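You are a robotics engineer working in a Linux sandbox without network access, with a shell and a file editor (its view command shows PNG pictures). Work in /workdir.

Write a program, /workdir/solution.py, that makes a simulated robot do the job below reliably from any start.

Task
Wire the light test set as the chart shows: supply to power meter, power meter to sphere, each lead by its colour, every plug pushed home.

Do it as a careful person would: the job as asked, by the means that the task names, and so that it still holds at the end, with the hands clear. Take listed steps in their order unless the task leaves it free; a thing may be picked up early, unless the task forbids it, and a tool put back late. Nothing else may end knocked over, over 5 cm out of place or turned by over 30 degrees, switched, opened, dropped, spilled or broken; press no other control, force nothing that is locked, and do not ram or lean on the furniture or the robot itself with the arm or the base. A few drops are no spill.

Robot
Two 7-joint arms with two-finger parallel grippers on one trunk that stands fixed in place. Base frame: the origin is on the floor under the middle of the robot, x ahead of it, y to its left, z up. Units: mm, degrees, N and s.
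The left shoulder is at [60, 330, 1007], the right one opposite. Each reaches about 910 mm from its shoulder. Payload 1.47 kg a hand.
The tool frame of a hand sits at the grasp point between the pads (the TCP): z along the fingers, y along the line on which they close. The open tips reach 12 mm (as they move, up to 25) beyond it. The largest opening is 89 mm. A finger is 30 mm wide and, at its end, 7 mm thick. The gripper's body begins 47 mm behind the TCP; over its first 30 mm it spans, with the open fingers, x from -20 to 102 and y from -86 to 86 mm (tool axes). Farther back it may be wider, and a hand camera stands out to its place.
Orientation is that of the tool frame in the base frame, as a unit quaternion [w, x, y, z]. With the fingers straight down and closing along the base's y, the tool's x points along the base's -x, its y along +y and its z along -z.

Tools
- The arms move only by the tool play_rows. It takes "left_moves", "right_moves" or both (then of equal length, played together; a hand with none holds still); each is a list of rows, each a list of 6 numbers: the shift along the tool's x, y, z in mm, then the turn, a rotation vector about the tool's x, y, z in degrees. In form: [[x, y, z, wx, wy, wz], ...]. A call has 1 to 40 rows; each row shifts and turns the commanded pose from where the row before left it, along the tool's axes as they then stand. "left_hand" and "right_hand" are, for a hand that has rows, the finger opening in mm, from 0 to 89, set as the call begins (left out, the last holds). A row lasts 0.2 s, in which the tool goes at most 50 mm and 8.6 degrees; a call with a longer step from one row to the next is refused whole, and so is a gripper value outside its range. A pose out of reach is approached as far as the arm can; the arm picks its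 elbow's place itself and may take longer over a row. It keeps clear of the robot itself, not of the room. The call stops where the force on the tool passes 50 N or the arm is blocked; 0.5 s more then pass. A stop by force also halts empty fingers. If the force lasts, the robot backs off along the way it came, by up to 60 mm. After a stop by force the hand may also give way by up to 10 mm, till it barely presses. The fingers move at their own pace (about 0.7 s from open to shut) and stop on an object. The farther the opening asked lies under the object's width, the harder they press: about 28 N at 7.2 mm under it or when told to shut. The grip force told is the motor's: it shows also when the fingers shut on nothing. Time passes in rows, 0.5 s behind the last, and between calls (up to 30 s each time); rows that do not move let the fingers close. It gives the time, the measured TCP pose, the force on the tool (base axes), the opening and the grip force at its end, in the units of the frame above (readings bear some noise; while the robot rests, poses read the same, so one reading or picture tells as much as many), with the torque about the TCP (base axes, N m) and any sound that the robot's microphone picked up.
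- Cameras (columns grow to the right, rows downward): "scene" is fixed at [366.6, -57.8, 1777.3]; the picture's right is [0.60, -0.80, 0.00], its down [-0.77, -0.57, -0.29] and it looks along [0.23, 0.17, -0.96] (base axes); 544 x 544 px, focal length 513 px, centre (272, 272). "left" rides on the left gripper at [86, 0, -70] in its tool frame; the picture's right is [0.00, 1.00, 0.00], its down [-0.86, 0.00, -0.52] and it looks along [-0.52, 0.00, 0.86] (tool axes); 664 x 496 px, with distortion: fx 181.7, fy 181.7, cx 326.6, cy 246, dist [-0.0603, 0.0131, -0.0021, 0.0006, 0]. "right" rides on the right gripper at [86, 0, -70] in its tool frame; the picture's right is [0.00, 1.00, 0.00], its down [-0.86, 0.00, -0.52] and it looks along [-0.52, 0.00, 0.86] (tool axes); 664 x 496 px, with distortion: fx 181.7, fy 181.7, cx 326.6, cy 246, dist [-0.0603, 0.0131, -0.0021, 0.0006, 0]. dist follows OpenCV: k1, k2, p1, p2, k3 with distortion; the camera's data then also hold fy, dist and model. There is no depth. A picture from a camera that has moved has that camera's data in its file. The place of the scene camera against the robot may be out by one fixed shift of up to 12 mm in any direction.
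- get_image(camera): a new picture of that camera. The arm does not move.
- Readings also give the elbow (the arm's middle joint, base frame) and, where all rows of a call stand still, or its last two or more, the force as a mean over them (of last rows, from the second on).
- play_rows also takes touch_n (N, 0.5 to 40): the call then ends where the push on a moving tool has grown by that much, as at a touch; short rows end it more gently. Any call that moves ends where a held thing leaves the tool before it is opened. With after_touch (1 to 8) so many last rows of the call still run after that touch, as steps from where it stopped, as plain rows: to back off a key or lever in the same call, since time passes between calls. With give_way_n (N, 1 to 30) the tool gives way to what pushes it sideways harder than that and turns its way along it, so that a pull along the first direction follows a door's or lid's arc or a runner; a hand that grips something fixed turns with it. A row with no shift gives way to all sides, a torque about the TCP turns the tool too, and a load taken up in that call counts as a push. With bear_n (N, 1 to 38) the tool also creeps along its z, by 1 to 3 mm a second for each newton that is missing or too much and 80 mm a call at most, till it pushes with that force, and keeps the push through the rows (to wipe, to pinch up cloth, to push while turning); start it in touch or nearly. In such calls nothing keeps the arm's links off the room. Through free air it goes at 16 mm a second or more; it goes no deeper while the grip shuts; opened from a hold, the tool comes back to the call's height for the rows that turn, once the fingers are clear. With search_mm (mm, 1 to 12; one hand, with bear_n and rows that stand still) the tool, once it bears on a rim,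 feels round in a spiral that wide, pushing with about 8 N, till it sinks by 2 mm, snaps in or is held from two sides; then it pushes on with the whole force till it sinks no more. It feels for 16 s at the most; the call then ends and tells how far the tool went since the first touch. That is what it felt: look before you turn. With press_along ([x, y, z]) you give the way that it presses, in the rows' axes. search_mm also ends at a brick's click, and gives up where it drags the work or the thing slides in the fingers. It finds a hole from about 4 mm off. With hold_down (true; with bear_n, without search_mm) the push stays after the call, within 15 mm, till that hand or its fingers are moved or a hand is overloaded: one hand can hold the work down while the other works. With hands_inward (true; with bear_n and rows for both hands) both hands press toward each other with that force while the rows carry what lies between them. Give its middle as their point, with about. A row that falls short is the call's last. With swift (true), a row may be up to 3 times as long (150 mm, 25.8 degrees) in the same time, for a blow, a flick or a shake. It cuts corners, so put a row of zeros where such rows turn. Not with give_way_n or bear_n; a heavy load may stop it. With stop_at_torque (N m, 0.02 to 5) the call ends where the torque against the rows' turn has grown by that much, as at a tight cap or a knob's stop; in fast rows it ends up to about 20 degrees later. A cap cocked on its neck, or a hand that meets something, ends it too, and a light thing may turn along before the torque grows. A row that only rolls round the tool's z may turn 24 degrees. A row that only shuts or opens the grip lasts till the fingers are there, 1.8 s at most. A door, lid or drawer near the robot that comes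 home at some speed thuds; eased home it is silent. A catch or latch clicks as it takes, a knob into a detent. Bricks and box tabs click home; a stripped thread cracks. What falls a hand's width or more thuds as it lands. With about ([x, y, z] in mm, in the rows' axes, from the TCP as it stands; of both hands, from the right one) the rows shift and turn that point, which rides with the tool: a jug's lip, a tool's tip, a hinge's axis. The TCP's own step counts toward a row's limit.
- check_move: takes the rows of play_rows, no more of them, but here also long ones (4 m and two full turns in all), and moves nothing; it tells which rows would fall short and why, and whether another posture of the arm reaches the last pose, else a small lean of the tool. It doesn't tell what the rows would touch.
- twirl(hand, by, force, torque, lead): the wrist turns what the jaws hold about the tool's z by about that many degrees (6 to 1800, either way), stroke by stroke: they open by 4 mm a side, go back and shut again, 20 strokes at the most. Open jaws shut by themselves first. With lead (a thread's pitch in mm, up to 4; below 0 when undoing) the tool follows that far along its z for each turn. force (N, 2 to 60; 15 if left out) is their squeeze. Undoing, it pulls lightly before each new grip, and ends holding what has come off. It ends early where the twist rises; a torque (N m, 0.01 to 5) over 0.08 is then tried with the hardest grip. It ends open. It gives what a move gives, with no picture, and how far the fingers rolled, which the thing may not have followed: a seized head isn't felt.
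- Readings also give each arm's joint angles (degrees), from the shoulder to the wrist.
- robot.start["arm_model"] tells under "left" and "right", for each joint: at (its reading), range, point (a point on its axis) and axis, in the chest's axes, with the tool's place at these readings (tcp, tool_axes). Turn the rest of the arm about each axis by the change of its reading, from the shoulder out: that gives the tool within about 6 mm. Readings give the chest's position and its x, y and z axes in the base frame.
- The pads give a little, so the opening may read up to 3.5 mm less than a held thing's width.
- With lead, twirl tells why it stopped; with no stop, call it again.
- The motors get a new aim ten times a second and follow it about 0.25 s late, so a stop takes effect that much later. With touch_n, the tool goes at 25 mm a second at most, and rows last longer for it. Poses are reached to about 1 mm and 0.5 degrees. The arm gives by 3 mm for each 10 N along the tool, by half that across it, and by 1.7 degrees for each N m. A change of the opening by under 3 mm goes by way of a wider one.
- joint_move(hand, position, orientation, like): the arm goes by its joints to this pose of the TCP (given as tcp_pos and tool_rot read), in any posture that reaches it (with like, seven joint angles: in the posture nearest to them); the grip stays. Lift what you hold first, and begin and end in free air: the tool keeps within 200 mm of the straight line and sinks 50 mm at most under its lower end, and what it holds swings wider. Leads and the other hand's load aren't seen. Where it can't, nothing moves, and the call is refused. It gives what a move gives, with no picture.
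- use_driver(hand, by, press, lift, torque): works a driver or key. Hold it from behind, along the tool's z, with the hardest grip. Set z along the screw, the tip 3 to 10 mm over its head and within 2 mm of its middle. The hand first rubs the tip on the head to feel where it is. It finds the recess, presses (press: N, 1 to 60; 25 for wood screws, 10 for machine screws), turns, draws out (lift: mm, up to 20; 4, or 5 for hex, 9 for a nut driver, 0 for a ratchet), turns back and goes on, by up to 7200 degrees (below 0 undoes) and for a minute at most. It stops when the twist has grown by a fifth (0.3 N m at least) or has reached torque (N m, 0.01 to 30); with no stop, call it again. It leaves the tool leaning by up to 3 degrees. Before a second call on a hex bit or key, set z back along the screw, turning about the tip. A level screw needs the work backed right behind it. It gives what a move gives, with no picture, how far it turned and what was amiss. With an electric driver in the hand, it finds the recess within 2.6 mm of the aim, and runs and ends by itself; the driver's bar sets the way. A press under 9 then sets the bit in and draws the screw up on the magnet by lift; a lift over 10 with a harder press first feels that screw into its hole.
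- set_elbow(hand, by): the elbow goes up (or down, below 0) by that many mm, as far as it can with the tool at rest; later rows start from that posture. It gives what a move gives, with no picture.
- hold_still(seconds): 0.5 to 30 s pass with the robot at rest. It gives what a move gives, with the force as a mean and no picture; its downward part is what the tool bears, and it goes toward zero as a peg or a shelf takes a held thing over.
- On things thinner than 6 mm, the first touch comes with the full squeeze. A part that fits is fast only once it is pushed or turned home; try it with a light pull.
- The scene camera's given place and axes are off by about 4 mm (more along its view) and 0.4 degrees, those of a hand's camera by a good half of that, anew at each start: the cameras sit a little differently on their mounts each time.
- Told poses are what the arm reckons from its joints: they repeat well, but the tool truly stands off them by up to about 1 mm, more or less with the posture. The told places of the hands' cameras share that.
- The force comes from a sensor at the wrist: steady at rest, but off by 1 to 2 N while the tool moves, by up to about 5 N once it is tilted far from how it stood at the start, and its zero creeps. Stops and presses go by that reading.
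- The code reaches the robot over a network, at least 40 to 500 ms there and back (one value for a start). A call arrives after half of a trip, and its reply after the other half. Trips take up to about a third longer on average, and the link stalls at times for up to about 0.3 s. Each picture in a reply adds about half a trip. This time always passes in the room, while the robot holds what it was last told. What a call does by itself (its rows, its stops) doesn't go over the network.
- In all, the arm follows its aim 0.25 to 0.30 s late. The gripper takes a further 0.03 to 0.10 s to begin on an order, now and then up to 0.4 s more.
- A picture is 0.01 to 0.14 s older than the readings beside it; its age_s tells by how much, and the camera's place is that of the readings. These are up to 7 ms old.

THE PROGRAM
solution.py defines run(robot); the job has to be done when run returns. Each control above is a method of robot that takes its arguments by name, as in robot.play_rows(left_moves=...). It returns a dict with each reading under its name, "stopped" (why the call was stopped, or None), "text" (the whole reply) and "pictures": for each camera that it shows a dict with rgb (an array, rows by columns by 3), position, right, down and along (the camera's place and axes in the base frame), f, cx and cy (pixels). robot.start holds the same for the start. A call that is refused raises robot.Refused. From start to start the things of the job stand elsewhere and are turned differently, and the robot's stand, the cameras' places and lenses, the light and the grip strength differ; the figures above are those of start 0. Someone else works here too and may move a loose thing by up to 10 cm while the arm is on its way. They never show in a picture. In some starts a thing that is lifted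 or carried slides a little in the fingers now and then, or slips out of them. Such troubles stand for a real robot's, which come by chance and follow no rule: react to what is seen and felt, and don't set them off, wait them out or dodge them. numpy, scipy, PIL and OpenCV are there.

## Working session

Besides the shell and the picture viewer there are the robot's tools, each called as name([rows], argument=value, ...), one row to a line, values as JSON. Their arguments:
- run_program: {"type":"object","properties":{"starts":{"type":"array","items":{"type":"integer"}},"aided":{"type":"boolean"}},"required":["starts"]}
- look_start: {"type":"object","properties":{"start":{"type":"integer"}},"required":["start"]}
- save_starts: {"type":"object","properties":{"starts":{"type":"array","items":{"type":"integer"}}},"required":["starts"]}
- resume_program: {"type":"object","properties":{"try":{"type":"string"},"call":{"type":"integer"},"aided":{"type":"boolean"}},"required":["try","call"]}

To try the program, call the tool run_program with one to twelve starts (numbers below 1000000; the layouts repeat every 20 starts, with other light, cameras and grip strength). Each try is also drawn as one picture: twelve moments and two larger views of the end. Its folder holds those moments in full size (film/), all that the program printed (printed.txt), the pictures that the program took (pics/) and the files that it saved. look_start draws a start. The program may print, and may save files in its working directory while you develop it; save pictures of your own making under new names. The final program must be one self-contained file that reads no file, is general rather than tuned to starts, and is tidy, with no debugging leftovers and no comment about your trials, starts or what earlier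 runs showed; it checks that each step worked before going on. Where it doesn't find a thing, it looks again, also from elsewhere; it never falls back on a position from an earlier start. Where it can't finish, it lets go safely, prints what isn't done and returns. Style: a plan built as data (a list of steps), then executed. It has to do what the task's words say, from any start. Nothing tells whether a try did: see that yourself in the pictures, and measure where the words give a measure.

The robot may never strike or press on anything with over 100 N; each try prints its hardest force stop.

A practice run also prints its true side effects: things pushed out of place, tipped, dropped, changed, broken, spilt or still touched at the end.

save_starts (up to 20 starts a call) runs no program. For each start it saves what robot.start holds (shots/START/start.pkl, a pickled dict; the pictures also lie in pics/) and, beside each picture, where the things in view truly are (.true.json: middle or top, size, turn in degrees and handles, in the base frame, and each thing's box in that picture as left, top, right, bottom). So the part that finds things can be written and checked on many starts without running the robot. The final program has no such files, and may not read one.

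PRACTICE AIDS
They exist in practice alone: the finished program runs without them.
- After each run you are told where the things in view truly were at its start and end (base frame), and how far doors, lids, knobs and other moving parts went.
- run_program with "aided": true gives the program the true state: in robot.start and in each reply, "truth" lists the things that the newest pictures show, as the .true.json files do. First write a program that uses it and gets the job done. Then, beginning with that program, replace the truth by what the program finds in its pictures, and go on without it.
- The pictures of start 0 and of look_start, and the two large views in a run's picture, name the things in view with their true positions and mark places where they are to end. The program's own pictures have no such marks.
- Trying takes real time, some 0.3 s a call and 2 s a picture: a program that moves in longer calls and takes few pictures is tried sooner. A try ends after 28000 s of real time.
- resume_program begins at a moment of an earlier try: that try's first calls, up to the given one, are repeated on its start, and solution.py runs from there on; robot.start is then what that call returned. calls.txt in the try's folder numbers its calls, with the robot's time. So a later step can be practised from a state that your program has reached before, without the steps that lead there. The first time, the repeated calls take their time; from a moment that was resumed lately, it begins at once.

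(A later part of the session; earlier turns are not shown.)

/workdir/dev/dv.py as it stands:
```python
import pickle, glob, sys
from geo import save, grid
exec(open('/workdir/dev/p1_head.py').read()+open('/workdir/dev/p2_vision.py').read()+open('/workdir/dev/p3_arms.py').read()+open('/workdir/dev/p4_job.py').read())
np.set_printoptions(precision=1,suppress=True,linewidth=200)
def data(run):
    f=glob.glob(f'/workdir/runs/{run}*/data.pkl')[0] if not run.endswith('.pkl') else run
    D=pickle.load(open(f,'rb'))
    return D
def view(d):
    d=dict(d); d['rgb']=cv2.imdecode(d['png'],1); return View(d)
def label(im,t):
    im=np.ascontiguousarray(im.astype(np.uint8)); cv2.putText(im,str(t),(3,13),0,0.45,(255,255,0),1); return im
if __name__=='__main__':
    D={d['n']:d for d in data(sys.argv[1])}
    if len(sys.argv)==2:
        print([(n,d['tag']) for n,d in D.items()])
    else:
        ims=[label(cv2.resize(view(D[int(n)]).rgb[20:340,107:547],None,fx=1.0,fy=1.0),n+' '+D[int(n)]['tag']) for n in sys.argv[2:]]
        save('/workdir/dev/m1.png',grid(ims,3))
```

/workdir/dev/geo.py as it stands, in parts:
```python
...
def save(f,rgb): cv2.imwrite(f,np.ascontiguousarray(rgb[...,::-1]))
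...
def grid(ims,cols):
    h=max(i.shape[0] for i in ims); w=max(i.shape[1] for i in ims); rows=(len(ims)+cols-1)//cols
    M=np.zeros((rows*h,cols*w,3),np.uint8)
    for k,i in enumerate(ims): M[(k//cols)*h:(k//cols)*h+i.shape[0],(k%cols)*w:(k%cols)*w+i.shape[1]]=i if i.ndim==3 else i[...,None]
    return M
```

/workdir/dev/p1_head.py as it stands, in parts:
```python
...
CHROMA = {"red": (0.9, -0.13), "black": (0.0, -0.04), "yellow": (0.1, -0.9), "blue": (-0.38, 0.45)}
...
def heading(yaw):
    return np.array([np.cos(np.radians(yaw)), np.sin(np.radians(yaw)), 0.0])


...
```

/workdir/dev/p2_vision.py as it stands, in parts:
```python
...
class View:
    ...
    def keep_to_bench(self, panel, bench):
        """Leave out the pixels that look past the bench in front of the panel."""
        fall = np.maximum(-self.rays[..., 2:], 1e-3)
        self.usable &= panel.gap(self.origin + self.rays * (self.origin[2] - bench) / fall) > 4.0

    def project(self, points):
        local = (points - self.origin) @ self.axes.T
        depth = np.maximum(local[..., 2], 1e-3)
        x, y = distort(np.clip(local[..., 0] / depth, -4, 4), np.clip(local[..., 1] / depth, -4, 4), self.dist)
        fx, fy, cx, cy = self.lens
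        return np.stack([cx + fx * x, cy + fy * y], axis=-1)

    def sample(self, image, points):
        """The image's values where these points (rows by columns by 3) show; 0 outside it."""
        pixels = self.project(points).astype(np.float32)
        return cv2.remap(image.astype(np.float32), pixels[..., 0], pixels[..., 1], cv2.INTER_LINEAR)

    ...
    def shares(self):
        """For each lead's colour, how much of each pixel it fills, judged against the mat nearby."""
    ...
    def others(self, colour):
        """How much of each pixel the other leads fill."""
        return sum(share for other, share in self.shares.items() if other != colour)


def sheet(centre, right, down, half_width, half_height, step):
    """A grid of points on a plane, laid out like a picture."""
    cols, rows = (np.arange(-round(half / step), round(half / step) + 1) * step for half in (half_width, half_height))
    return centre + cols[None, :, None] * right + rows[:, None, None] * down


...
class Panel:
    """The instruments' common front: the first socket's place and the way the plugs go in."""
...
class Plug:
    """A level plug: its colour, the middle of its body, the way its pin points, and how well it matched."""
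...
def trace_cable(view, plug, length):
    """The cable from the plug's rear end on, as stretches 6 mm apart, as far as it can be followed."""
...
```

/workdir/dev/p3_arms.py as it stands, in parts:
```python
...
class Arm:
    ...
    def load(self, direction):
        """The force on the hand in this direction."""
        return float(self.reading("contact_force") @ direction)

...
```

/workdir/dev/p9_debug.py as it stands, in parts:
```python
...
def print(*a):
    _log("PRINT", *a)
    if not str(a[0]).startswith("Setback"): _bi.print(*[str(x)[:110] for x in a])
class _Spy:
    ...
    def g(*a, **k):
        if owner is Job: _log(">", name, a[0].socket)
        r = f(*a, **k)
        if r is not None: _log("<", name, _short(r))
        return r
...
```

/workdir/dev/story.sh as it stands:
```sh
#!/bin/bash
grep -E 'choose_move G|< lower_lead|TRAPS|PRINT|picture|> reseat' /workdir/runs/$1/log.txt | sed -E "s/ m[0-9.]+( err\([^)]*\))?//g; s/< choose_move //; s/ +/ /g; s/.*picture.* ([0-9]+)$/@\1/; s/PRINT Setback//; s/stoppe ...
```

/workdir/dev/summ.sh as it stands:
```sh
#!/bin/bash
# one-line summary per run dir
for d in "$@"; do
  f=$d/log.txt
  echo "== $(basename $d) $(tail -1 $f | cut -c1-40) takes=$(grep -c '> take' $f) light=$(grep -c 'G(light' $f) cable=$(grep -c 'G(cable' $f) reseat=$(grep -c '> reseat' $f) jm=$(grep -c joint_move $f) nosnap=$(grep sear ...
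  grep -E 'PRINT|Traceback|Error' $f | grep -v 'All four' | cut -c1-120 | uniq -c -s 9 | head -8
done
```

```bash
cd /workdir/dev && ./summ.sh ../runs/015_start*; ./story.sh 015_start45 | cut -c1-170 | head -50
```

```text
== 015_start36 [ 527.0] real seconds 881 takes=10 light=2 cable=0 reseat=0 jm=3 nosnap=0 falseshows=0
== 015_start38 [ 511.3] real seconds 862 takes=10 light=2 cable=0 reseat=0 jm=3 nosnap=0 falseshows=0
== 015_start40 [ 474.5] real seconds 816 takes=9 light=1 cable=0 reseat=0 jm=2 nosnap=0 falseshows=0
== 015_start41 [ 618.1] real seconds 908 takes=9 light=0 cable=0 reseat=0 jm=2 nosnap=1 falseshows=0
      1 [ 218.3] PRINT Setback: the plug did not snap into supply N.
== 015_start45 [1173.1] real seconds 1695 takes=30 light=9 cable=10 reseat=0 jm=3 nosnap=0 falseshows=0
      1 [  10.9] PRINT Setback: it found no way there; nothing moved.
      7 [ 217.5] PRINT Setback: the plug does not sit right in the fingers.
      1 [ 902.9] PRINT Setback: the fingers shut to 0.0 mm, which is not the width they went for.
      1 [1091.3] PRINT Setback: the plug does not sit right in the fingers.
      1 [1161.9] PRINT Setback: the fingers shut to 0.0 mm, which is not the width they went for.
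      1 [1173.1] PRINT Not done: wire the supply to the power meter; look those leads over; wire the power meter to the sphere; 
== 015_start52 [ 490.9] real seconds 778 takes=9 light=0 cable=1 reseat=0 jm=2 nosnap=0 falseshows=0
== 015_start53 [ 678.6] real seconds 1166 takes=14 light=2 cable=1 reseat=0 jm=2 nosnap=0 falseshows=0
      1 [ 148.7] PRINT Setback: the fingers did not come down on the bench.
      1 [ 183.4] PRINT Setback: the left arm was stopped: stopped in row 9 (left hand): the force on the tool changed by as much
      2 [ 417.2] PRINT Setback: the right arm was stopped: stopped in row 9 (right hand): the force on the tool changed by as mu
      1 [ 518.3] PRINT Setback: the fingers did not come down on the bench.
== 015_start58 [ 467.8] real seconds 777 takes=8 light=0 cable=0 reseat=0 jm=2 nosnap=0 falseshows=1
@5
[ 10.9] : it found no way there; nothing moved. @13 @17 @19 @23 @29 @32 @35
[ 44.0] G(firm o26 t10 a-5 c1.2 r0) cost 0 back 0 <red [509.1 171.8 745.9] 4> to [535.8 158.5 778.9] -0 @43 @54 @57
[ 83.6] G(firm o26 t10 a-5 c1.2 r0) cost 0 back 0 <red [516.2 69.8 747.5] 4> to [535.3 -6.5 780.5] -0 @65 @76 @79 @82 @85
[ 127.5] G(cable o17 t2 a0 c0.5 r0) cost 124 back 0 <black [425.1 8.1 742.2] 8> to [371.6 0.3 745.2] 8 @99 @105 @108 @111
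[ 165.7] G(light o26 t4 a-5 c4.8 r0) cost 80 back 0 <black [479.8 -86.8 747.5] 10> to [490.5 -62.1 759.5] 0 @124 @127
[ 195.6] G(firm o26 t10 a-5 c1.2 r0) cost 0 back 0 <black [414.1 5.8 747.5] 8> to [535.6 98.5 780.5] -0 @135
[ 217.5] : the plug does not sit right in the fingers. @144 @147
[ 239.8] G(firm o26 t10 a-5 c1.2 r0) cost 0 back 0 <black [493.2 -65.1 747.2] -3> to [535.2 -61.5 780.2] -0 @155
[ 256.9] : the plug does not sit right in the fingers. @164 @167
[ 279.1] G(firm o26 t10 a-5 c1.2 r0) cost 0 back 0 <black [536.7 -62.9 747.2] -3> to [535.2 -61.5 780.2] -0 @175
[ 294.9] : the plug does not sit right in the fingers. @184 @187 @190 @193
[ 320.8] G(light o26 t4 a6 c4.8 r0) cost 80 back 0 <black [534.9 -63. 747.2] -2> to [492.1 -58.2 759.2] -0 @206 @209 @212 @215
[ 355.4] G(light o26 t4 a6 c4.8 r0) cost 80 back 0 <black [492.4 -60. 747.2] -0> to [472.8 -42.7 759.2] -0 @228 @231 @234 @237
[ 388.6] G(firm o26 t15 a-12 c1.2 r0) cost 9 back 0 <black [472.8 -45.2 747.2] -1> to [535.2 -61.5 780.2] -0 @245
[ 406.7] : the plug does not sit right in the fingers. @255 @260
[ 435.4] G(firm o26 t10 a-5 c1.2 r0) cost 0 back 0 <black [535.1 96.4 747.3] 9> to [535.6 98.5 780.3] -0 @268 @278 @281 @284 @287
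[ 490.3] G(cable o17 t2 a0 c0.5 r0) cost 124 back 0 <black [493.2 -57.2 742.3] -12> to [440.6 -45.7 745.3] -12 @304 @307 @310 @313
[ 522.8] G(cable o17 t2 a0 c0.5 r0) cost 124 back 0 <black [445.1 -40.7 742.3] -32> to [399.3 -12.1 745.3] -32 @327 @330 @333 @336
[ 554.8] G(firm o26 t10 a-12 c1.2 r0) cost 6 back 0 <black [434.7 -40.6 747.3] -42> to [535.2 -61.5 780.3] -0 @344
[ 575.5] : the plug does not sit right in the fingers. @354 @357 @360 @363
[ 601.6] G(firm o26 t15 a-12 c1.2 r0) cost 9 back 0 <black [534.1 -65.2 747.3] -11> to [535.2 -61.5 780.3] -0 @371
[ 618.0] : the plug does not sit right in the fingers. @380 @383 @386 @389
[ 643.1] G(light o26 t4 a-14 c4.8 r0) cost 80 back 0 <black [535.8 -65.4 747.2] -9> to [490.5 -59.3 759.2] -0 @402 @405 @408 @411
[ 677.3] G(cable o17 t2 a0 c0.5 r0) cost 152 back 0 <black [394.1 13.5 742.2] -62> to [368.6 61.1 745.2] -62 @425 @428 @431 @434
[ 710.5] G(light o26 t14 a-14 c4.8 r0) cost 80 back 0 <black [451.6 -38. 747.3] -46> to [486.3 -55.8 759.3] -0 @447 @450 @453 @456
[ 745.6] G(light o26 t14 a-14 c4.8 r0) cost 80 back 0 <black [485.7 -64.7 747.3] -28> to [477.5 -41. 759.3] -0 @469 @472 @475 @478
[ 779.7] G(firm o26 t10 a-5 c1.2 r0) cost 0 back 0 <black [479.4 -47.7 747.3] -23> to [535.2 -61.5 780.3] -0 @486
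[ 798.2] : the plug does not sit right in the fingers. @495 @498 @501 @504
[ 823.3] G(cable o17 t2 a0 c0.5 r0) cost 132 back 0 <black [468.5 -51.1 742.2] -18> to [417.3 -34.2 745.2] -18 @518 @521 @524 @528
[ 856.6] G(cable o17 t2 a0 c0.5 r0) cost 136 back 0 <black [408.3 -24.3 742.3] -40> to [367.1 10.4 745.3] -40 @542 @545 @548 @551
[ 889.5] G(light o26 t14 a-14 c4.8 r0) cost 80 back 0 <black [426.8 -43. 747.3] -37> to [486. -56.3 759.3] -0
[ 902.9] : the fingers shut to 0.0 mm, which is not the width they went for. @566 @569 @572 @575
[ 923.2] G(cable o17 t2 a0 c0.5 r0) cost 148 back 0 <black [360.7 47.3 742.3] -85> to [356.2 101. 745.3] -85 @589 @592 @595 @598
[ 958.8] G(light o26 t14 a-14 c4.8 r0) cost 80 back 0 <black [396.8 -8.2 747.3] -64> to [484.9 -54.9 759.3] -0 @611 @614 @617 @620
[ 996.9] G(cable o17 t2 a0 c0.5 r0) cost 214 back 0 <black [381.6 45.7 742.3] -100> to [390.9 98.9 745.3] -100 @634 @637 @640 @643
[1033.1] G(cable o17 t2 a0 c0.5 r0) cost 185 back 0 <black [390.2 85.6 742.3] -88> to [388.3 139.6 745.3] -88 @657 @660 @663 @666
[1068.5] G(firm o26 t10 a-5 c1.2 r0) cost 0 back 0 <black [436.8 -2.3 747.3] -63> to [535.2 -61.5 780.3] -0 @675
[1091.3] : the plug does not sit right in the fingers. @684 @687 @690 @693
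[1116.7] G(cable o17 t2 a0 c0.5 r0) cost 148 back 0 <black [428.7 -31.9 742.3] -49> to [393.1 8.6 745.3] -49 @707 @710 @713 @716
[1149.8] G(light o26 t14 a-14 c4.8 r0) cost 80 back 0 <black [490.5 -55.5 747.3] -28> to [469.9 -40.4 759.3] -0
[1161.9] : the fingers shut to 0.0 mm, which is not the width they went for.
[1173.1] PRINT Not done: wire the supply to the power meter; look those leads over; wire the power meter to the sphere; look all leads over; see to any plug that has come
```

```bash
cd /workdir/dev && head -24 ../runs/015_start45/log.txt | cut -c1-200; grep -A1 -B1 'find_slide' ../runs/015_start45/log.txt | grep -E 'find_slide' | tr '\n' ' '; echo; grep -c 'find_slide' ../runs/015_start45/log.txt; python - <<'E'
from dv import *
ims=[]
for run,ns in (('015_start45',(43,135,155,268,344)),('015_start41',None),('014_start25',None)):
    D=[d for d in data(run) if d['tag']=='line_up']
    D=[d for d in D if d['n'] in ns] if ns else [d for d in D if d['colour']=='black'][:3]
    for d in D:
        v=view(d); im=v.rgb[230:370,257:397]
        ims.append(label(cv2.resize((im/255)**0.6*255,None,fx=2.2,fy=2.2,interpolation=cv2.INTER_CUBIC).clip(0,255),f"{run[4:]} {d['n']}"))
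save('m1.png',grid(ims,5))
E
```

```text
[   1.6]     #1 play_rows r 5 {} p [ 400.  -399.8  999.5] ytr [0.1 0.  0.1] F [-0.2 -0.3  0.2] w 88.8 J [  65  -55 -152] 
[   6.0]     #2 joint_move r 0 {} p [ 399.5 -400.  1000.1] ytr [-0.   0.  -0.1] F [-0.3 -0.3  0.1] w 88.8 J [-119   51 -156] 
[   7.0]     #3 play_rows r 2 {} p [ 399.8 -400.   999.9] ytr [ 0.  -0.1 -0.1] F [-0.3 -0.3  0.1] w 88.8 J [-119   51 -155] 
[   8.2]     #4 play_rows r 3 {'right_hand': 89.0} p [ 399.8 -400.   999.9] ytr [ 0.  -0.1 -0.1] F [-0.2 -0.3  0.2] w 88.8 J [-119   51 -155] 
[   8.2]     picture {'camera': 'right'} 5
[   8.2] < find_mount_error [-1.1  2.3  5.9]
[  10.9]     #6 play_rows l 10 {} p [399.9 399.6 999.8] ytr [-0.1  0.  -0.1] F [ 0.2 -0.4 -0.6] w 88.8 J [  29  -31 -176] 
[  10.9] PRINT Setback: it found no way there; nothing moved.
[  11.7]     #7 play_rows l 1 {} p [399.8 400.4 999.4] ytr [-0. -0.  0.] F [-0.3  0.1 -0.4] w 88.8 J [  31  -32 -175] 
[  16.0]     #8 joint_move l 0 {} p [400.  400.2 999.7] ytr [-0.1 -0.1 -0. ] F [ 0.   0.1 -0.5] w 88.8 J [-119   51 -156] 
[  17.0]     #9 play_rows l 2 {} p [ 400.3  400.1 1000.1] ytr [-0.1 -0.1 -0. ] F [ 0.3  0.2 -0.5] w 88.8 J [-119   51 -156] 
[  17.8]     #10 play_rows l 1 {} p [ 400.1  400.  1000. ] ytr [ 0.3  0.3 -0.2] F [ 0.2  0.4 -0.8] w 88.8 J [-119   51 -155] 
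[  18.8]     #11 play_rows l 2 {} p [ 399.5  399.5 1000.1] ytr [-0.1 -0.1 -0. ] F [ 0.4  0.  -0.1] w 88.8 J [-119   51 -155] 
[  19.9]     #12 play_rows l 3 {'left_hand': 89.0} p [ 399.5  399.4 1000.1] ytr [-0.1 -0.1 -0. ] F [ 0.2  0.  -0.4] w 88.8 J [-119   51 -155] 
[  19.9]     picture {'camera': 'left'} 13
[  19.9] < find_mount_error [ 2.2  1.5 -6.2]
[  20.9]     #14 play_rows r 1 {} p [ 400.3 -400.2 1000. ] ytr [0.  0.1 0.3] F [-0.1 -0.3 -0.1] w 88.8 J [-119   51 -156] 
[  21.8]     #15 play_rows r 2 {} p [ 400.4 -400.  1000. ] ytr [ 0.  -0.1 -0.1] F [ 0.  -0.4 -0.1] w 88.8 J [-119   51 -155] 
[  23.0]     #16 play_rows r 3 {'right_hand': 89.0} p [ 400.3 -400.  1000. ] ytr [ 0.  -0.1 -0.1] F [ 0.  -0.3 -0.1] w 88.8 J [-119   51 -155] 
[  23.0]     picture {'camera': 'right'} 17
[  23.0] < find_mount_error [ 0.5 -0.1  0.1]
[  25.4]     #18 play_rows r 8 {'right_hand': 89.0} p [ 469.6 -149.9  949.6] ytr [-0.1 30.  -0.1] F [ 0.1 -0.2 -0.1] w 88.8 J [-106   24 -111] 
[  25.4]     picture {'camera': 'right'} 19
[  27.5]     #20 play_rows r 7 {} p [ 400.5 -400.7 1000.2] ytr [0.3 0.1 0.3] F [-0.3 -0.5 -0.1] w 88.8 J [-119   51 -156] 
[  60.6] < find_slide 2.5187254184471806e-14 [ 102.4] < find_slide 0.7499999999999538 [ 217.5] < find_slide -5.000000000000037 [ 256.9] < find_slide -5.250000000000008 [ 294.9] < find_slide -4.7500000000000515 [ 406.7] < find_slide -5.499999999999998 [ 451.5] < find_slide -1.000000000000026 [ 575.5] < find_slide -5.749999999999986 [ 618.0] < find_slide -5.499999999999979 [ 798.2] < find_slide -5.5000000000000275 [1091.3] < find_slide -5.500000000000026 
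11
```

View /workdir/dev/m1.png

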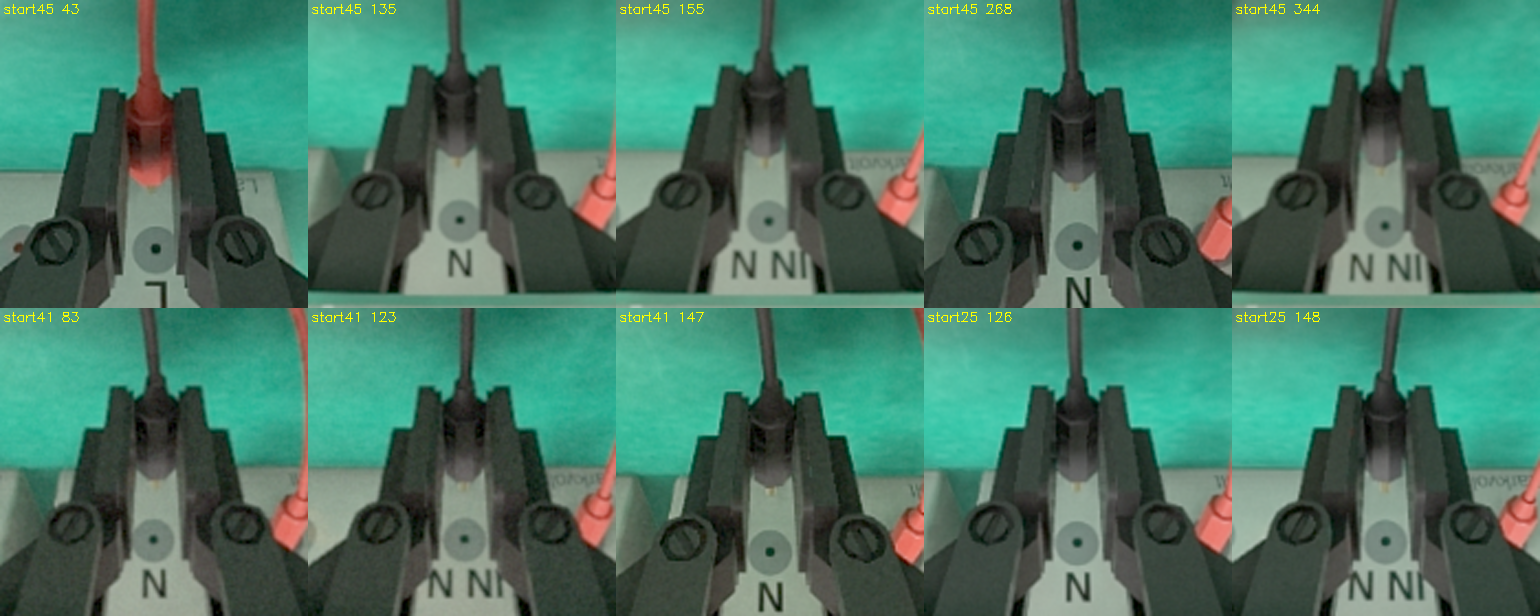

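```bash
cd /workdir/dev && grep -B13 'did not snap' ../runs/015_start41/log.txt | cut -c1-250; grep find_mount ../runs/015_start41/log.txt; ./story.sh 015_start53 | cut -c1-170; grep 'shows.*False' ../runs/015_*/log.txt
```

```text
[ 180.7]     #80 play_rows r 1 {} p [544.4 -35.3 768. ] ytr [-22.3  10.2  -0.2] F [ 0.  -0.2  0.2] w 25.6 J [-16  52 -83] 
[ 182.5]     #81 play_rows r 3 {'right_hand': 0.0} p [544.4 -35.3 767.9] ytr [-22.3  10.2  -0.2] F [ 0.1 -0.1  0.2] w 13.7 J [-16  52 -83] 
[ 194.9]     #82 play_rows r 18 {'touch_n': 7.0} p [571.4 150.7 802.1] ytr [ 0.2 10.2  0.4] F [ 0.2 -0.1  0.2] w 13.7 J [  14   67 -108] 
[ 194.9] > insert supply N
[ 194.9]     picture {'camera': 'right'} 83
[ 194.9] < find_slide -0.7499999999999978
[ 194.9] < find_hole [662.6 150.6 780.2]
[ 197.5]     #84 play_rows r 4 {} p [612.8 150.1 801.2] ytr [ 0.2 10.  -0.4] F [-0.2 -0.2  0.1] w 13.7 J [  21   73 -117] 
[ 201.0]     #85 play_rows r 21 {'touch_n': 3.0} p [625.3 150.7 801.2] ytr [ 0.2 10.  -0.4] F [-0.4 -0.2 -0.6] w 13.7 J [  24   75 -120] stopped in row 12 (right hand): the force on the tool changed by as mu
[ 212.6]     #86 play_rows r 5 {'bear_n': 18.0, 'search_mm': 5.0} p [635.9 150.  801.2] ytr [ 0.5  9.4 -1.3] F [-6.3  0.7  0.2] w 13.7 J [  33   81 -128]  the right tool went since the first touch: [1.4, -0.1, 0.1]
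[ 213.7]     #87 play_rows r 5 {'bear_n': 26.0} p [635.9 149.9 801.2] ytr [ 0.6  9.3 -1.3] F [-4.1  2.1 -0.4] w 13.7 J [  33   81 -129] 
[ 215.1]     #88 play_rows r 1 {} p [635.9 150.  801.2] ytr [ 0.5  9.4 -1.3] F [-2.9  2.6 -0.5] w 13.7 J [  33   81 -129] 
[ 218.3]     #89 play_rows r 11 {} p [614.4 146.7 802.8] ytr [-0.   9.6 -1.6] F [ 0.2 -0.2  0.4] w 13.7 J [  23   72 -118] 
[ 218.3] PRINT Setback: the plug did not snap into supply N.
[   9.5] < find_mount_error [-0.7 -0.   0.7]
[  22.2] < find_mount_error [ 0.8 -0.8 -3.2]
@5 @10 @12 @16 @23 @26 @29
[ 45.5] G(firm o26 t10 a-5 c1.2 r0) cost 0 back 0 <black [588.1 -45. 748.1] -4> to [581.9 -11. 781.1] 0 @38 @48 @51
[ 87.4] G(firm o26 t10 a-5 c1.2 r0) cost 0 back 0 <black [593.7 56.4 746.8] -9> to [581.8 149. 779.8] 0 @59 @69 @72 @75 @78
[ 139.6] G(firm o26 t10 a-5 c1.2 r0) cost 0 back 0 <red [562.8 135.3 746.8] -11> to [581.9 44. 779.8] 0
[ 148.7] : the fingers did not come down on the bench. @88 @91 @94 @97
[ 167.2] G(light o26 t4 a6 c4.8 r0) cost 80 back 0 <red [562.6 134.8 746.8] -11> to [541.3 59.4 758.8] -0
[ 183.4] : the left arm was stopped:  @112 @115
[ 209.2] G(firm o26 t10 a-5 c1.2 r0) cost 0 back 0 <red [547.1 81.1 746.8] -5> to [581.9 44. 779.8] 0 @123 @134 @137
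[ 258.3] G(firm o26 t10 a-5 c1.2 r0) cost 0 back 0 <red [584.1 234.9 746.9] 11> to [581.8 209. 779.9] 0 @145 @155 @161 @164 @167
[ 308.7] G(firm o26 t10 a-5 c1.2 r0) cost 0 back 0 <blue [ 592.7 -248.5 746.9] 7> to [ 582. -146. 779.9] 0 @175 @185 @188
[ 352.5] G(firm o26 t10 a-5 c1.2 r0) cost 0 back 0 <blue [ 605.3 -349. 746.9] -19> to [ 582. -251. 779.9] 0 @196 @206 @209 @212 @215
[ 400.8] G(light o26 t4 a6 c4.8 r0) cost 134 back 0 <yellow [560.3 6.2 746.9] -10> to [538.1 -58.4 758.9] -0
[ 417.2] : the right arm was stopped:  @231 @234 @237 @240
[ 450.0] G(firm o26 t10 a-5 c1.2 r0) cost 108 back 0 <yellow [541.2 -44.8 746.9] -23> to [582. -91. 779.9] 0
[ 467.8] : the right arm was stopped:  @259 @262 @265 @268
[ 509.3] G(firm o26 t10 a-5 c1.2 r0) cost 0 back 0 <yellow [592.5 -32.8 746.9] -60> to [582. -91. 779.9] 0
[ 518.3] : the fingers did not come down on the bench. @278 @281
[ 533.4] G(firm o26 t10 a-5 c1.2 r0) cost 0 back 0 <yellow [ 545.9 -106.3 746.9] -49> to [ 582.1 -311. 779.9] 0 @289 @299 @302 @305 @308
[ 589.3] G(cable o17 t2 a0 c0.5 r0) cost 136 back 0 <yellow [521.1 -75.2 741.9] 51> to [ 473.2 -133.7 744.9] 51 @322 @325 @328 @332
[ 626.6] G(firm o26 t10 a-12 c1.2 r0) cost 6 back 0 <yellow [513.5 -67.8 746.9] 59> to [582. -91. 779.9] 0 @340 @350 @355
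[ 678.6] PRINT All four leads are wired as the chart shows. 
../runs/015_start41/log.txt:[ 249.6]       shows black [640.6 150.7 780.2] False black
../runs/015_start41/log.txt:[ 252.5]       shows black [640.6 150.7 780.2] False black
../runs/015_start41/log.txt:[ 255.6]       shows black [640.6 150.7 780.2] False black
../runs/015_start58/log.txt:[ 237.7]       shows black [647.2 -59.9 780.1] False black
../runs/015_start58/log.txt:[ 454.6]       shows black [647.2 -59.9 780.1] False black
```

```bash
cd /workdir/dev && python - <<'E'
from dv import *
ims=[]
D={d['n']:d for d in data('015_start53')}
for n,xy in ((69,(562,135)),(72,(562,135)),(75,(562,135)),(206,(560,6)),(209,(560,6)),(212,(560,6)),(234,(541,-45)),(262,(592,-33))):
    d=D[n]; v=view(d); v.lens=(d['f'],d['fy'],d['cx'],d['cy']); P=Panel(d['first'],d['yaw']); v.keep_to_bench(P,d['bench'])
    u,w=v.project(np.array([*xy,747.])).astype(int)
    sh=np.dstack([v.shares['red']+v.shares['yellow'],v.shares['yellow'],v.shares['blue']])*255+v.shares['black'][...,None]*np.array([120,120,255])
    for im in (v.rgb,sh):
        im=np.pad(im,((60,60),(60,60),(0,0)))[w+10:w+110,u+20:u+100]
        ims.append(label(cv2.resize(im.astype(np.float32),None,fx=3,fy=3,interpolation=cv2.INTER_CUBIC).clip(0,255),f'{n}'))
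save('m1.png',grid(ims,6))
E
```

```text
(no output)
```

View /workdir/dev/m1.png

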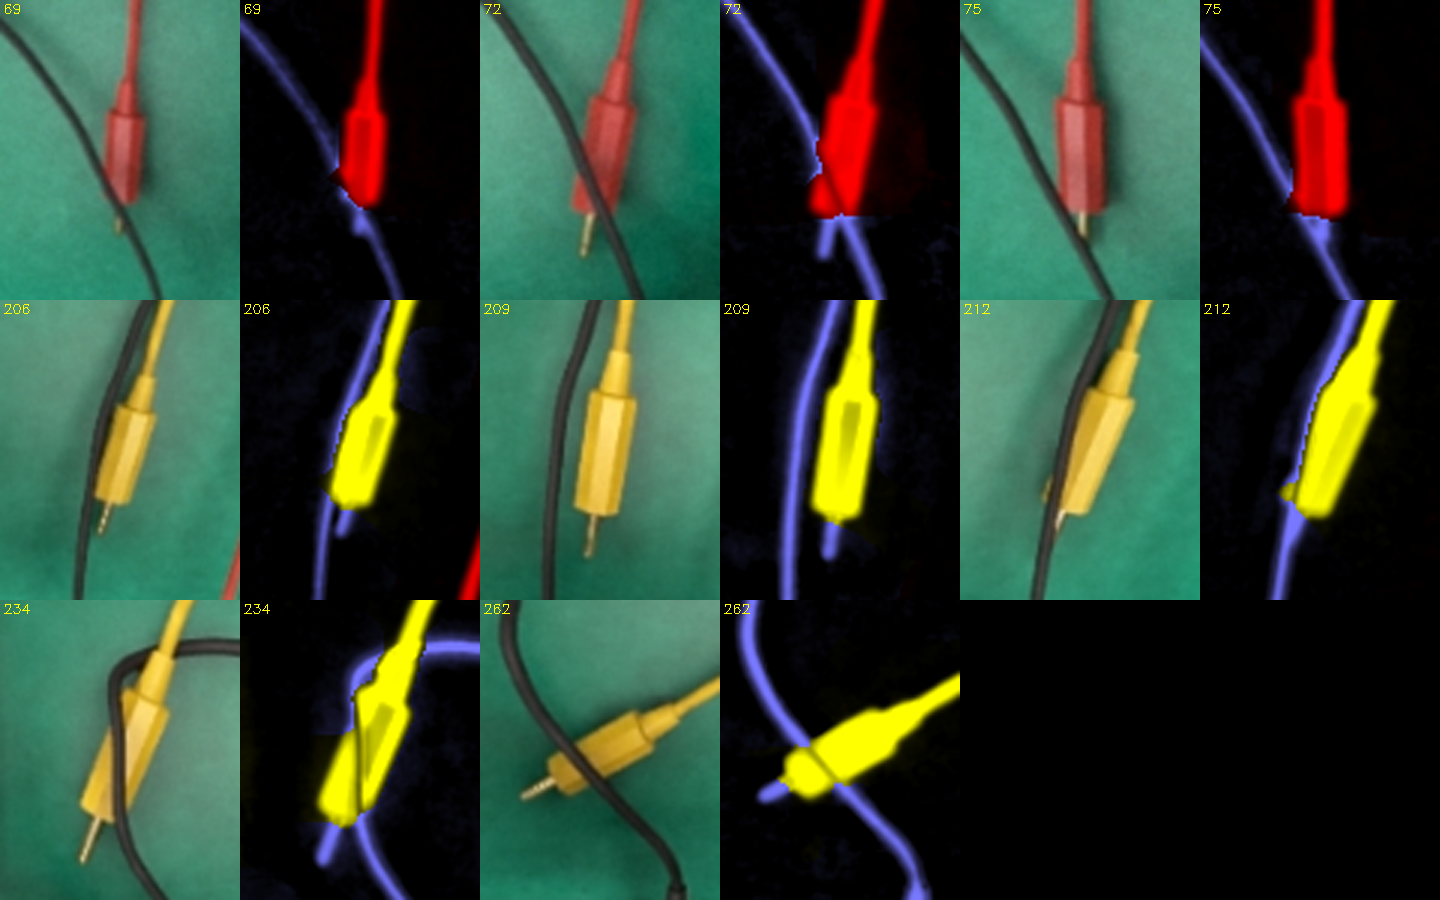

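```bash
cd /workdir/dev && cat > t_dark.py <<'E'
from dv import *
import os
from multiprocessing import Pool
def dark(v):
    w=ndimage.binary_erosion(v.mat,iterations=2).astype(np.float32); V=v.rgb.max(axis=2)
    V=cv2.GaussianBlur(v.rgb,(0,0),0.5).max(axis=2)
    s=[cv2.GaussianBlur(np.dstack([V*w,w]),(0,0),k) for k in (6,30)]; t=s[0]+0.02*s[1]+1e-6
    return V/(t[...,0]/t[...,1])
def one(r):
    out={c:[] for c in CHROMA}; cab={0:[],1:[]}
    for d in pickle.load(open(r+'/data.pkl','rb')):
        if d['tag']!='look_down' or not d['truth']: continue
        v=view(d); v.lens=(d['f'],d['fy'],d['cx'],d['cy']); P=Panel(d['first'],d['yaw']); v.keep_to_bench(P,d['bench'])
        q=dark(v)
        for t in d['truth']:
            if not t['name'].endswith(' plug') or t['centre'][2]>750: continue
            c=t['name'].split()[0]; p=Plug(c,np.array(t['centre'])-3*heading(t['yaw']+90),t['yaw']+90)
            if np.linalg.norm((p.centre-v.origin)[:2])>0.9*(v.origin[2]-747): continue
            pts=sheet(p.centre-5*p.axis,heading(p.yaw-90),p.axis,14,22,1.0)
            if v.sample(v.usable,pts).min()<.99 or v.sample(v.shares[c],pts).mean()<0.2: continue
            if c=='black':
                tr=trace_cable(v,p,90)
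                if len(tr)>5:
                    pp=np.concatenate([sheet(s.centre,heading(s.yaw-90),s.axis,4,2,1.0) for s in tr]); ok=v.sample(v.usable,pp).min(axis=1)>.99
                    if ok.any(): cab[int(d['tcp'][2]>880)].append(np.median(v.sample(q,pp).min(axis=1)[ok]))
                continue
            wide=sheet(p.centre-5*p.axis,heading(p.yaw-90),p.axis,30,20,1.0)
            if (v.sample(v.others(c),wide)>0.5).sum()>15: continue
            out[c].append(np.sort(v.sample(q,pts).ravel())[10])
    f=lambda a,g: f"{g(a):.2f}" if len(a) else '  - '
    return os.path.basename(r)+' own-min '+' '.join(c[0]+f(out[c],np.min) for c in ('red','yellow','blue'))+'  black cable close '+f(cab[0],np.median)+'/'+f(cab[0],np.max)+' high '+f(cab[1],np.median)+'/'+f(cab[1],np.max)
if __name__=='__main__':
    for l in Pool(4).map(one,sorted(glob.glob('/workdir/runs/01[234]_*'))): print(l)
E
time python t_dark.py
```

```text
012_start13 own-min r0.48 y0.38 b0.44  black cable close 0.42/0.42 high 0.35/0.37
012_start14 own-min r0.42 y0.53 b0.47  black cable close 0.37/0.47 high 0.43/0.46
012_start2 own-min r0.59 y0.58 b0.48  black cable close 0.49/0.52 high 0.51/0.58
012_start6 own-min r0.43 y0.38 b0.49  black cable close 0.42/0.49 high 0.44/0.57
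012_start7 own-min r0.66 y0.45 b0.44  black cable close 0.45/0.45 high 0.46/0.56
012_start8 own-min r0.43 y0.40 b0.52  black cable close 0.42/0.48 high 0.46/0.51
013_start20 own-min r0.41 y0.48 b0.47  black cable close 0.43/0.49 high 0.43/0.75
013_start27 own-min r0.62 y0.40 b0.45  black cable close 0.44/0.45 high 0.43/0.50
013_start28 own-min r0.45 y0.53 b0.58  black cable close 0.43/0.48 high 0.50/0.54
013_start29 own-min r0.53 y0.44 b0.41  black cable close 0.31/0.45 high 0.38/0.44
013_start30 own-min r0.44 y0.44 b0.56  black cable close 0.38/0.46 high 0.44/0.51
013_start34 own-min r0.43 y0.48 b0.50  black cable close 0.36/0.46 high 0.43/0.50
013_start37 own-min r0.58 y0.50 b0.52  black cable close 0.45/0.50 high 0.48/0.58
013_start39 own-min r0.55 y0.46 b0.41  black cable close 0.44/0.44 high 0.42/0.46
014_start21 own-min r0.62 y0.43 b0.37  black cable close 0.44/0.45 high 0.46/0.57
014_start22 own-min r0.33 y0.33 b0.50  black cable close 0.45/0.46 high 0.46/0.48
014_start23 own-min r0.42 y0.40 b0.46  black cable close 0.48/0.52 high 0.54/0.59
014_start24 own-min r0.47 y0.45 b0.47  black cable close 0.43/0.45 high 0.41/0.49
014_start25 own-min r0.42 y0.37 b0.39  black cable close 0.40/0.48 high 0.45/0.48
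014_start26 own-min r0.40 y0.38 b0.49  black cable close 0.42/0.47 high 0.45/0.53
014_start31 own-min r0.61 y0.55 b0.48  black cable close 0.45/0.49 high 0.48/0.54
014_start32 own-min r0.58 y0.41 b0.43  black cable close 0.38/0.39 high 0.37/0.38
014_start33 own-min r0.53 y0.41 b0.44  black cable close 0.44/0.45 high 0.40/0.40
014_start35 own-min r0.57 y0.40 b0.40  black cable close 0.46/0.49 high 0.44/0.48
014_start38 own-min r0.45 y0.46 b0.52  black cable close 0.44/0.51 high 0.49/0.58
014_start47 own-min r0.66 y0.40 b0.44  black cable close 0.45/0.46 high 0.52/0.53
real	1m31.242s
user	2m46.009s
sys	0m4.778s
```

```bash
cd /workdir/dev && ls && wc -l p*.py && cat build.sh && cat p1_head.py
```

```text
build.sh
cases.py
dv.py
ed.py
explib.py
geo.py
kin.py
m1.png
m2.png
m3.png
m4.png
mont.py
mv.py
p1_head.py
p2_vision.py
p3_arms.py
p4_job.py
p9_debug.py
stats.py
story.sh
summ.sh
t_black.py
t_c.py
t_dark.py
t_dir.py
t_f.py
t_g.py
t_k.py
t_l.py
t_tr.py
t_u.py
t_u2.py
t_u3.py
t_vision.py
z1.png
z2.png
   80 p1_head.py
  440 p2_vision.py
  180 p3_arms.py
  610 p4_job.py
  105 p9_debug.py
 1415 total
#!/bin/bash
cd /workdir/dev
if [ "$1" = final ]; then cat p1_head.py p2_vision.py p3_arms.py p4_job.py > ../solution.py
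else cat p1_head.py p2_vision.py p3_arms.py p4_job.py p9_debug.py > ../solution.py; fi
python -c "import ast;ast.parse(open('/workdir/solution.py').read())" && wc -l ../solution.py
"""Wire the light test set as its chart shows.

The hand cameras find the row of sockets and the loose plugs. Each plug is
taken from above, lined up with its socket in the hand's picture, felt into the
hole and pushed until it snaps home. Units: mm, degrees, N; base frame.
"""
import re
from collections import Counter
from contextlib import suppress
from dataclasses import dataclass, replace
from functools import cached_property, lru_cache
from itertools import product
from statistics import median_low
from typing import Callable

import cv2
import numpy as np
from scipy import ndimage, optimize
from scipy.spatial.transform import Rotation

# ---------------------------------------------------------------- the test set

# The chart, in the task's two stages: (colour, left socket, right socket).
CHART = (
    (("red", "supply L", "meter IN L"), ("black", "supply N", "meter IN N")),
    (("yellow", "meter OUT L", "sphere L"), ("blue", "meter OUT N", "sphere N")),
)
STAGES = [[socket for _, *sockets in stage for socket in sockets] for stage in CHART]
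SOCKET_COLOUR = {socket: colour for stage in CHART for colour, *sockets in stage for socket in sockets}
# The sockets from left to right, with their distance from the first one.
SOCKET_ROW = {
    "supply L": 0, "supply N": 60, "meter IN L": 165, "meter IN N": 220,
    "meter OUT L": 300, "meter OUT N": 355, "sphere N": 460, "sphere L": 520,
}
SOCKET_HEIGHT = 40.0    # over the bench, as are the next two
CASE_HEIGHT = 105.0
SPHERE_HEIGHT = 200.0
SPHERE_DEPTH = 140.0    # behind the sockets
SPHERE_RADIUS = 96.0
RING_RADIUS = 10.0
HOLE_RADIUS = 2.5

# A plug, measured along its axis from the middle of its body towards the pin.
PLUG_RADIUS = 7.0
BODY_END = 16.0
PIN_END = 32.0
SLEEVE_END = -26.0
SLEEVE_RADIUS = 3.9
CABLE_RADIUS = 2.0
CABLE_LENGTH = 360.0

# A finger.
FINGER_END = 25.0    # beyond the TCP, with the gripper nearly shut
FINGER_HALF_WIDTH = 15.0
FINGER_THICKNESS = 7.0
# Two corners of the box that a wide open finger looks like, in the tool's axes; y counts from the opening.
OPEN_FINGER = ((-14.0, 1.0, -30.0), (14.0, 8.0, 10.8))

# The leads' colours, as log(red / green) and log(blue / green).
CHROMA = {"red": (0.9, -0.13), "black": (0.0, -0.04), "yellow": (0.1, -0.9), "blue": (-0.38, 0.45)}

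UP = np.array([0.0, 0.0, 1.0])


class Setback(Exception):
    """A step did not work out; the text says what was seen or felt."""


def unit(v):
    return v / np.linalg.norm(v, axis=-1, keepdims=True)


def heading(yaw):
    return np.array([np.cos(np.radians(yaw)), np.sin(np.radians(yaw)), 0.0])


def wrap(angle):
    return (angle + 180.0) % 360.0 - 180.0
```

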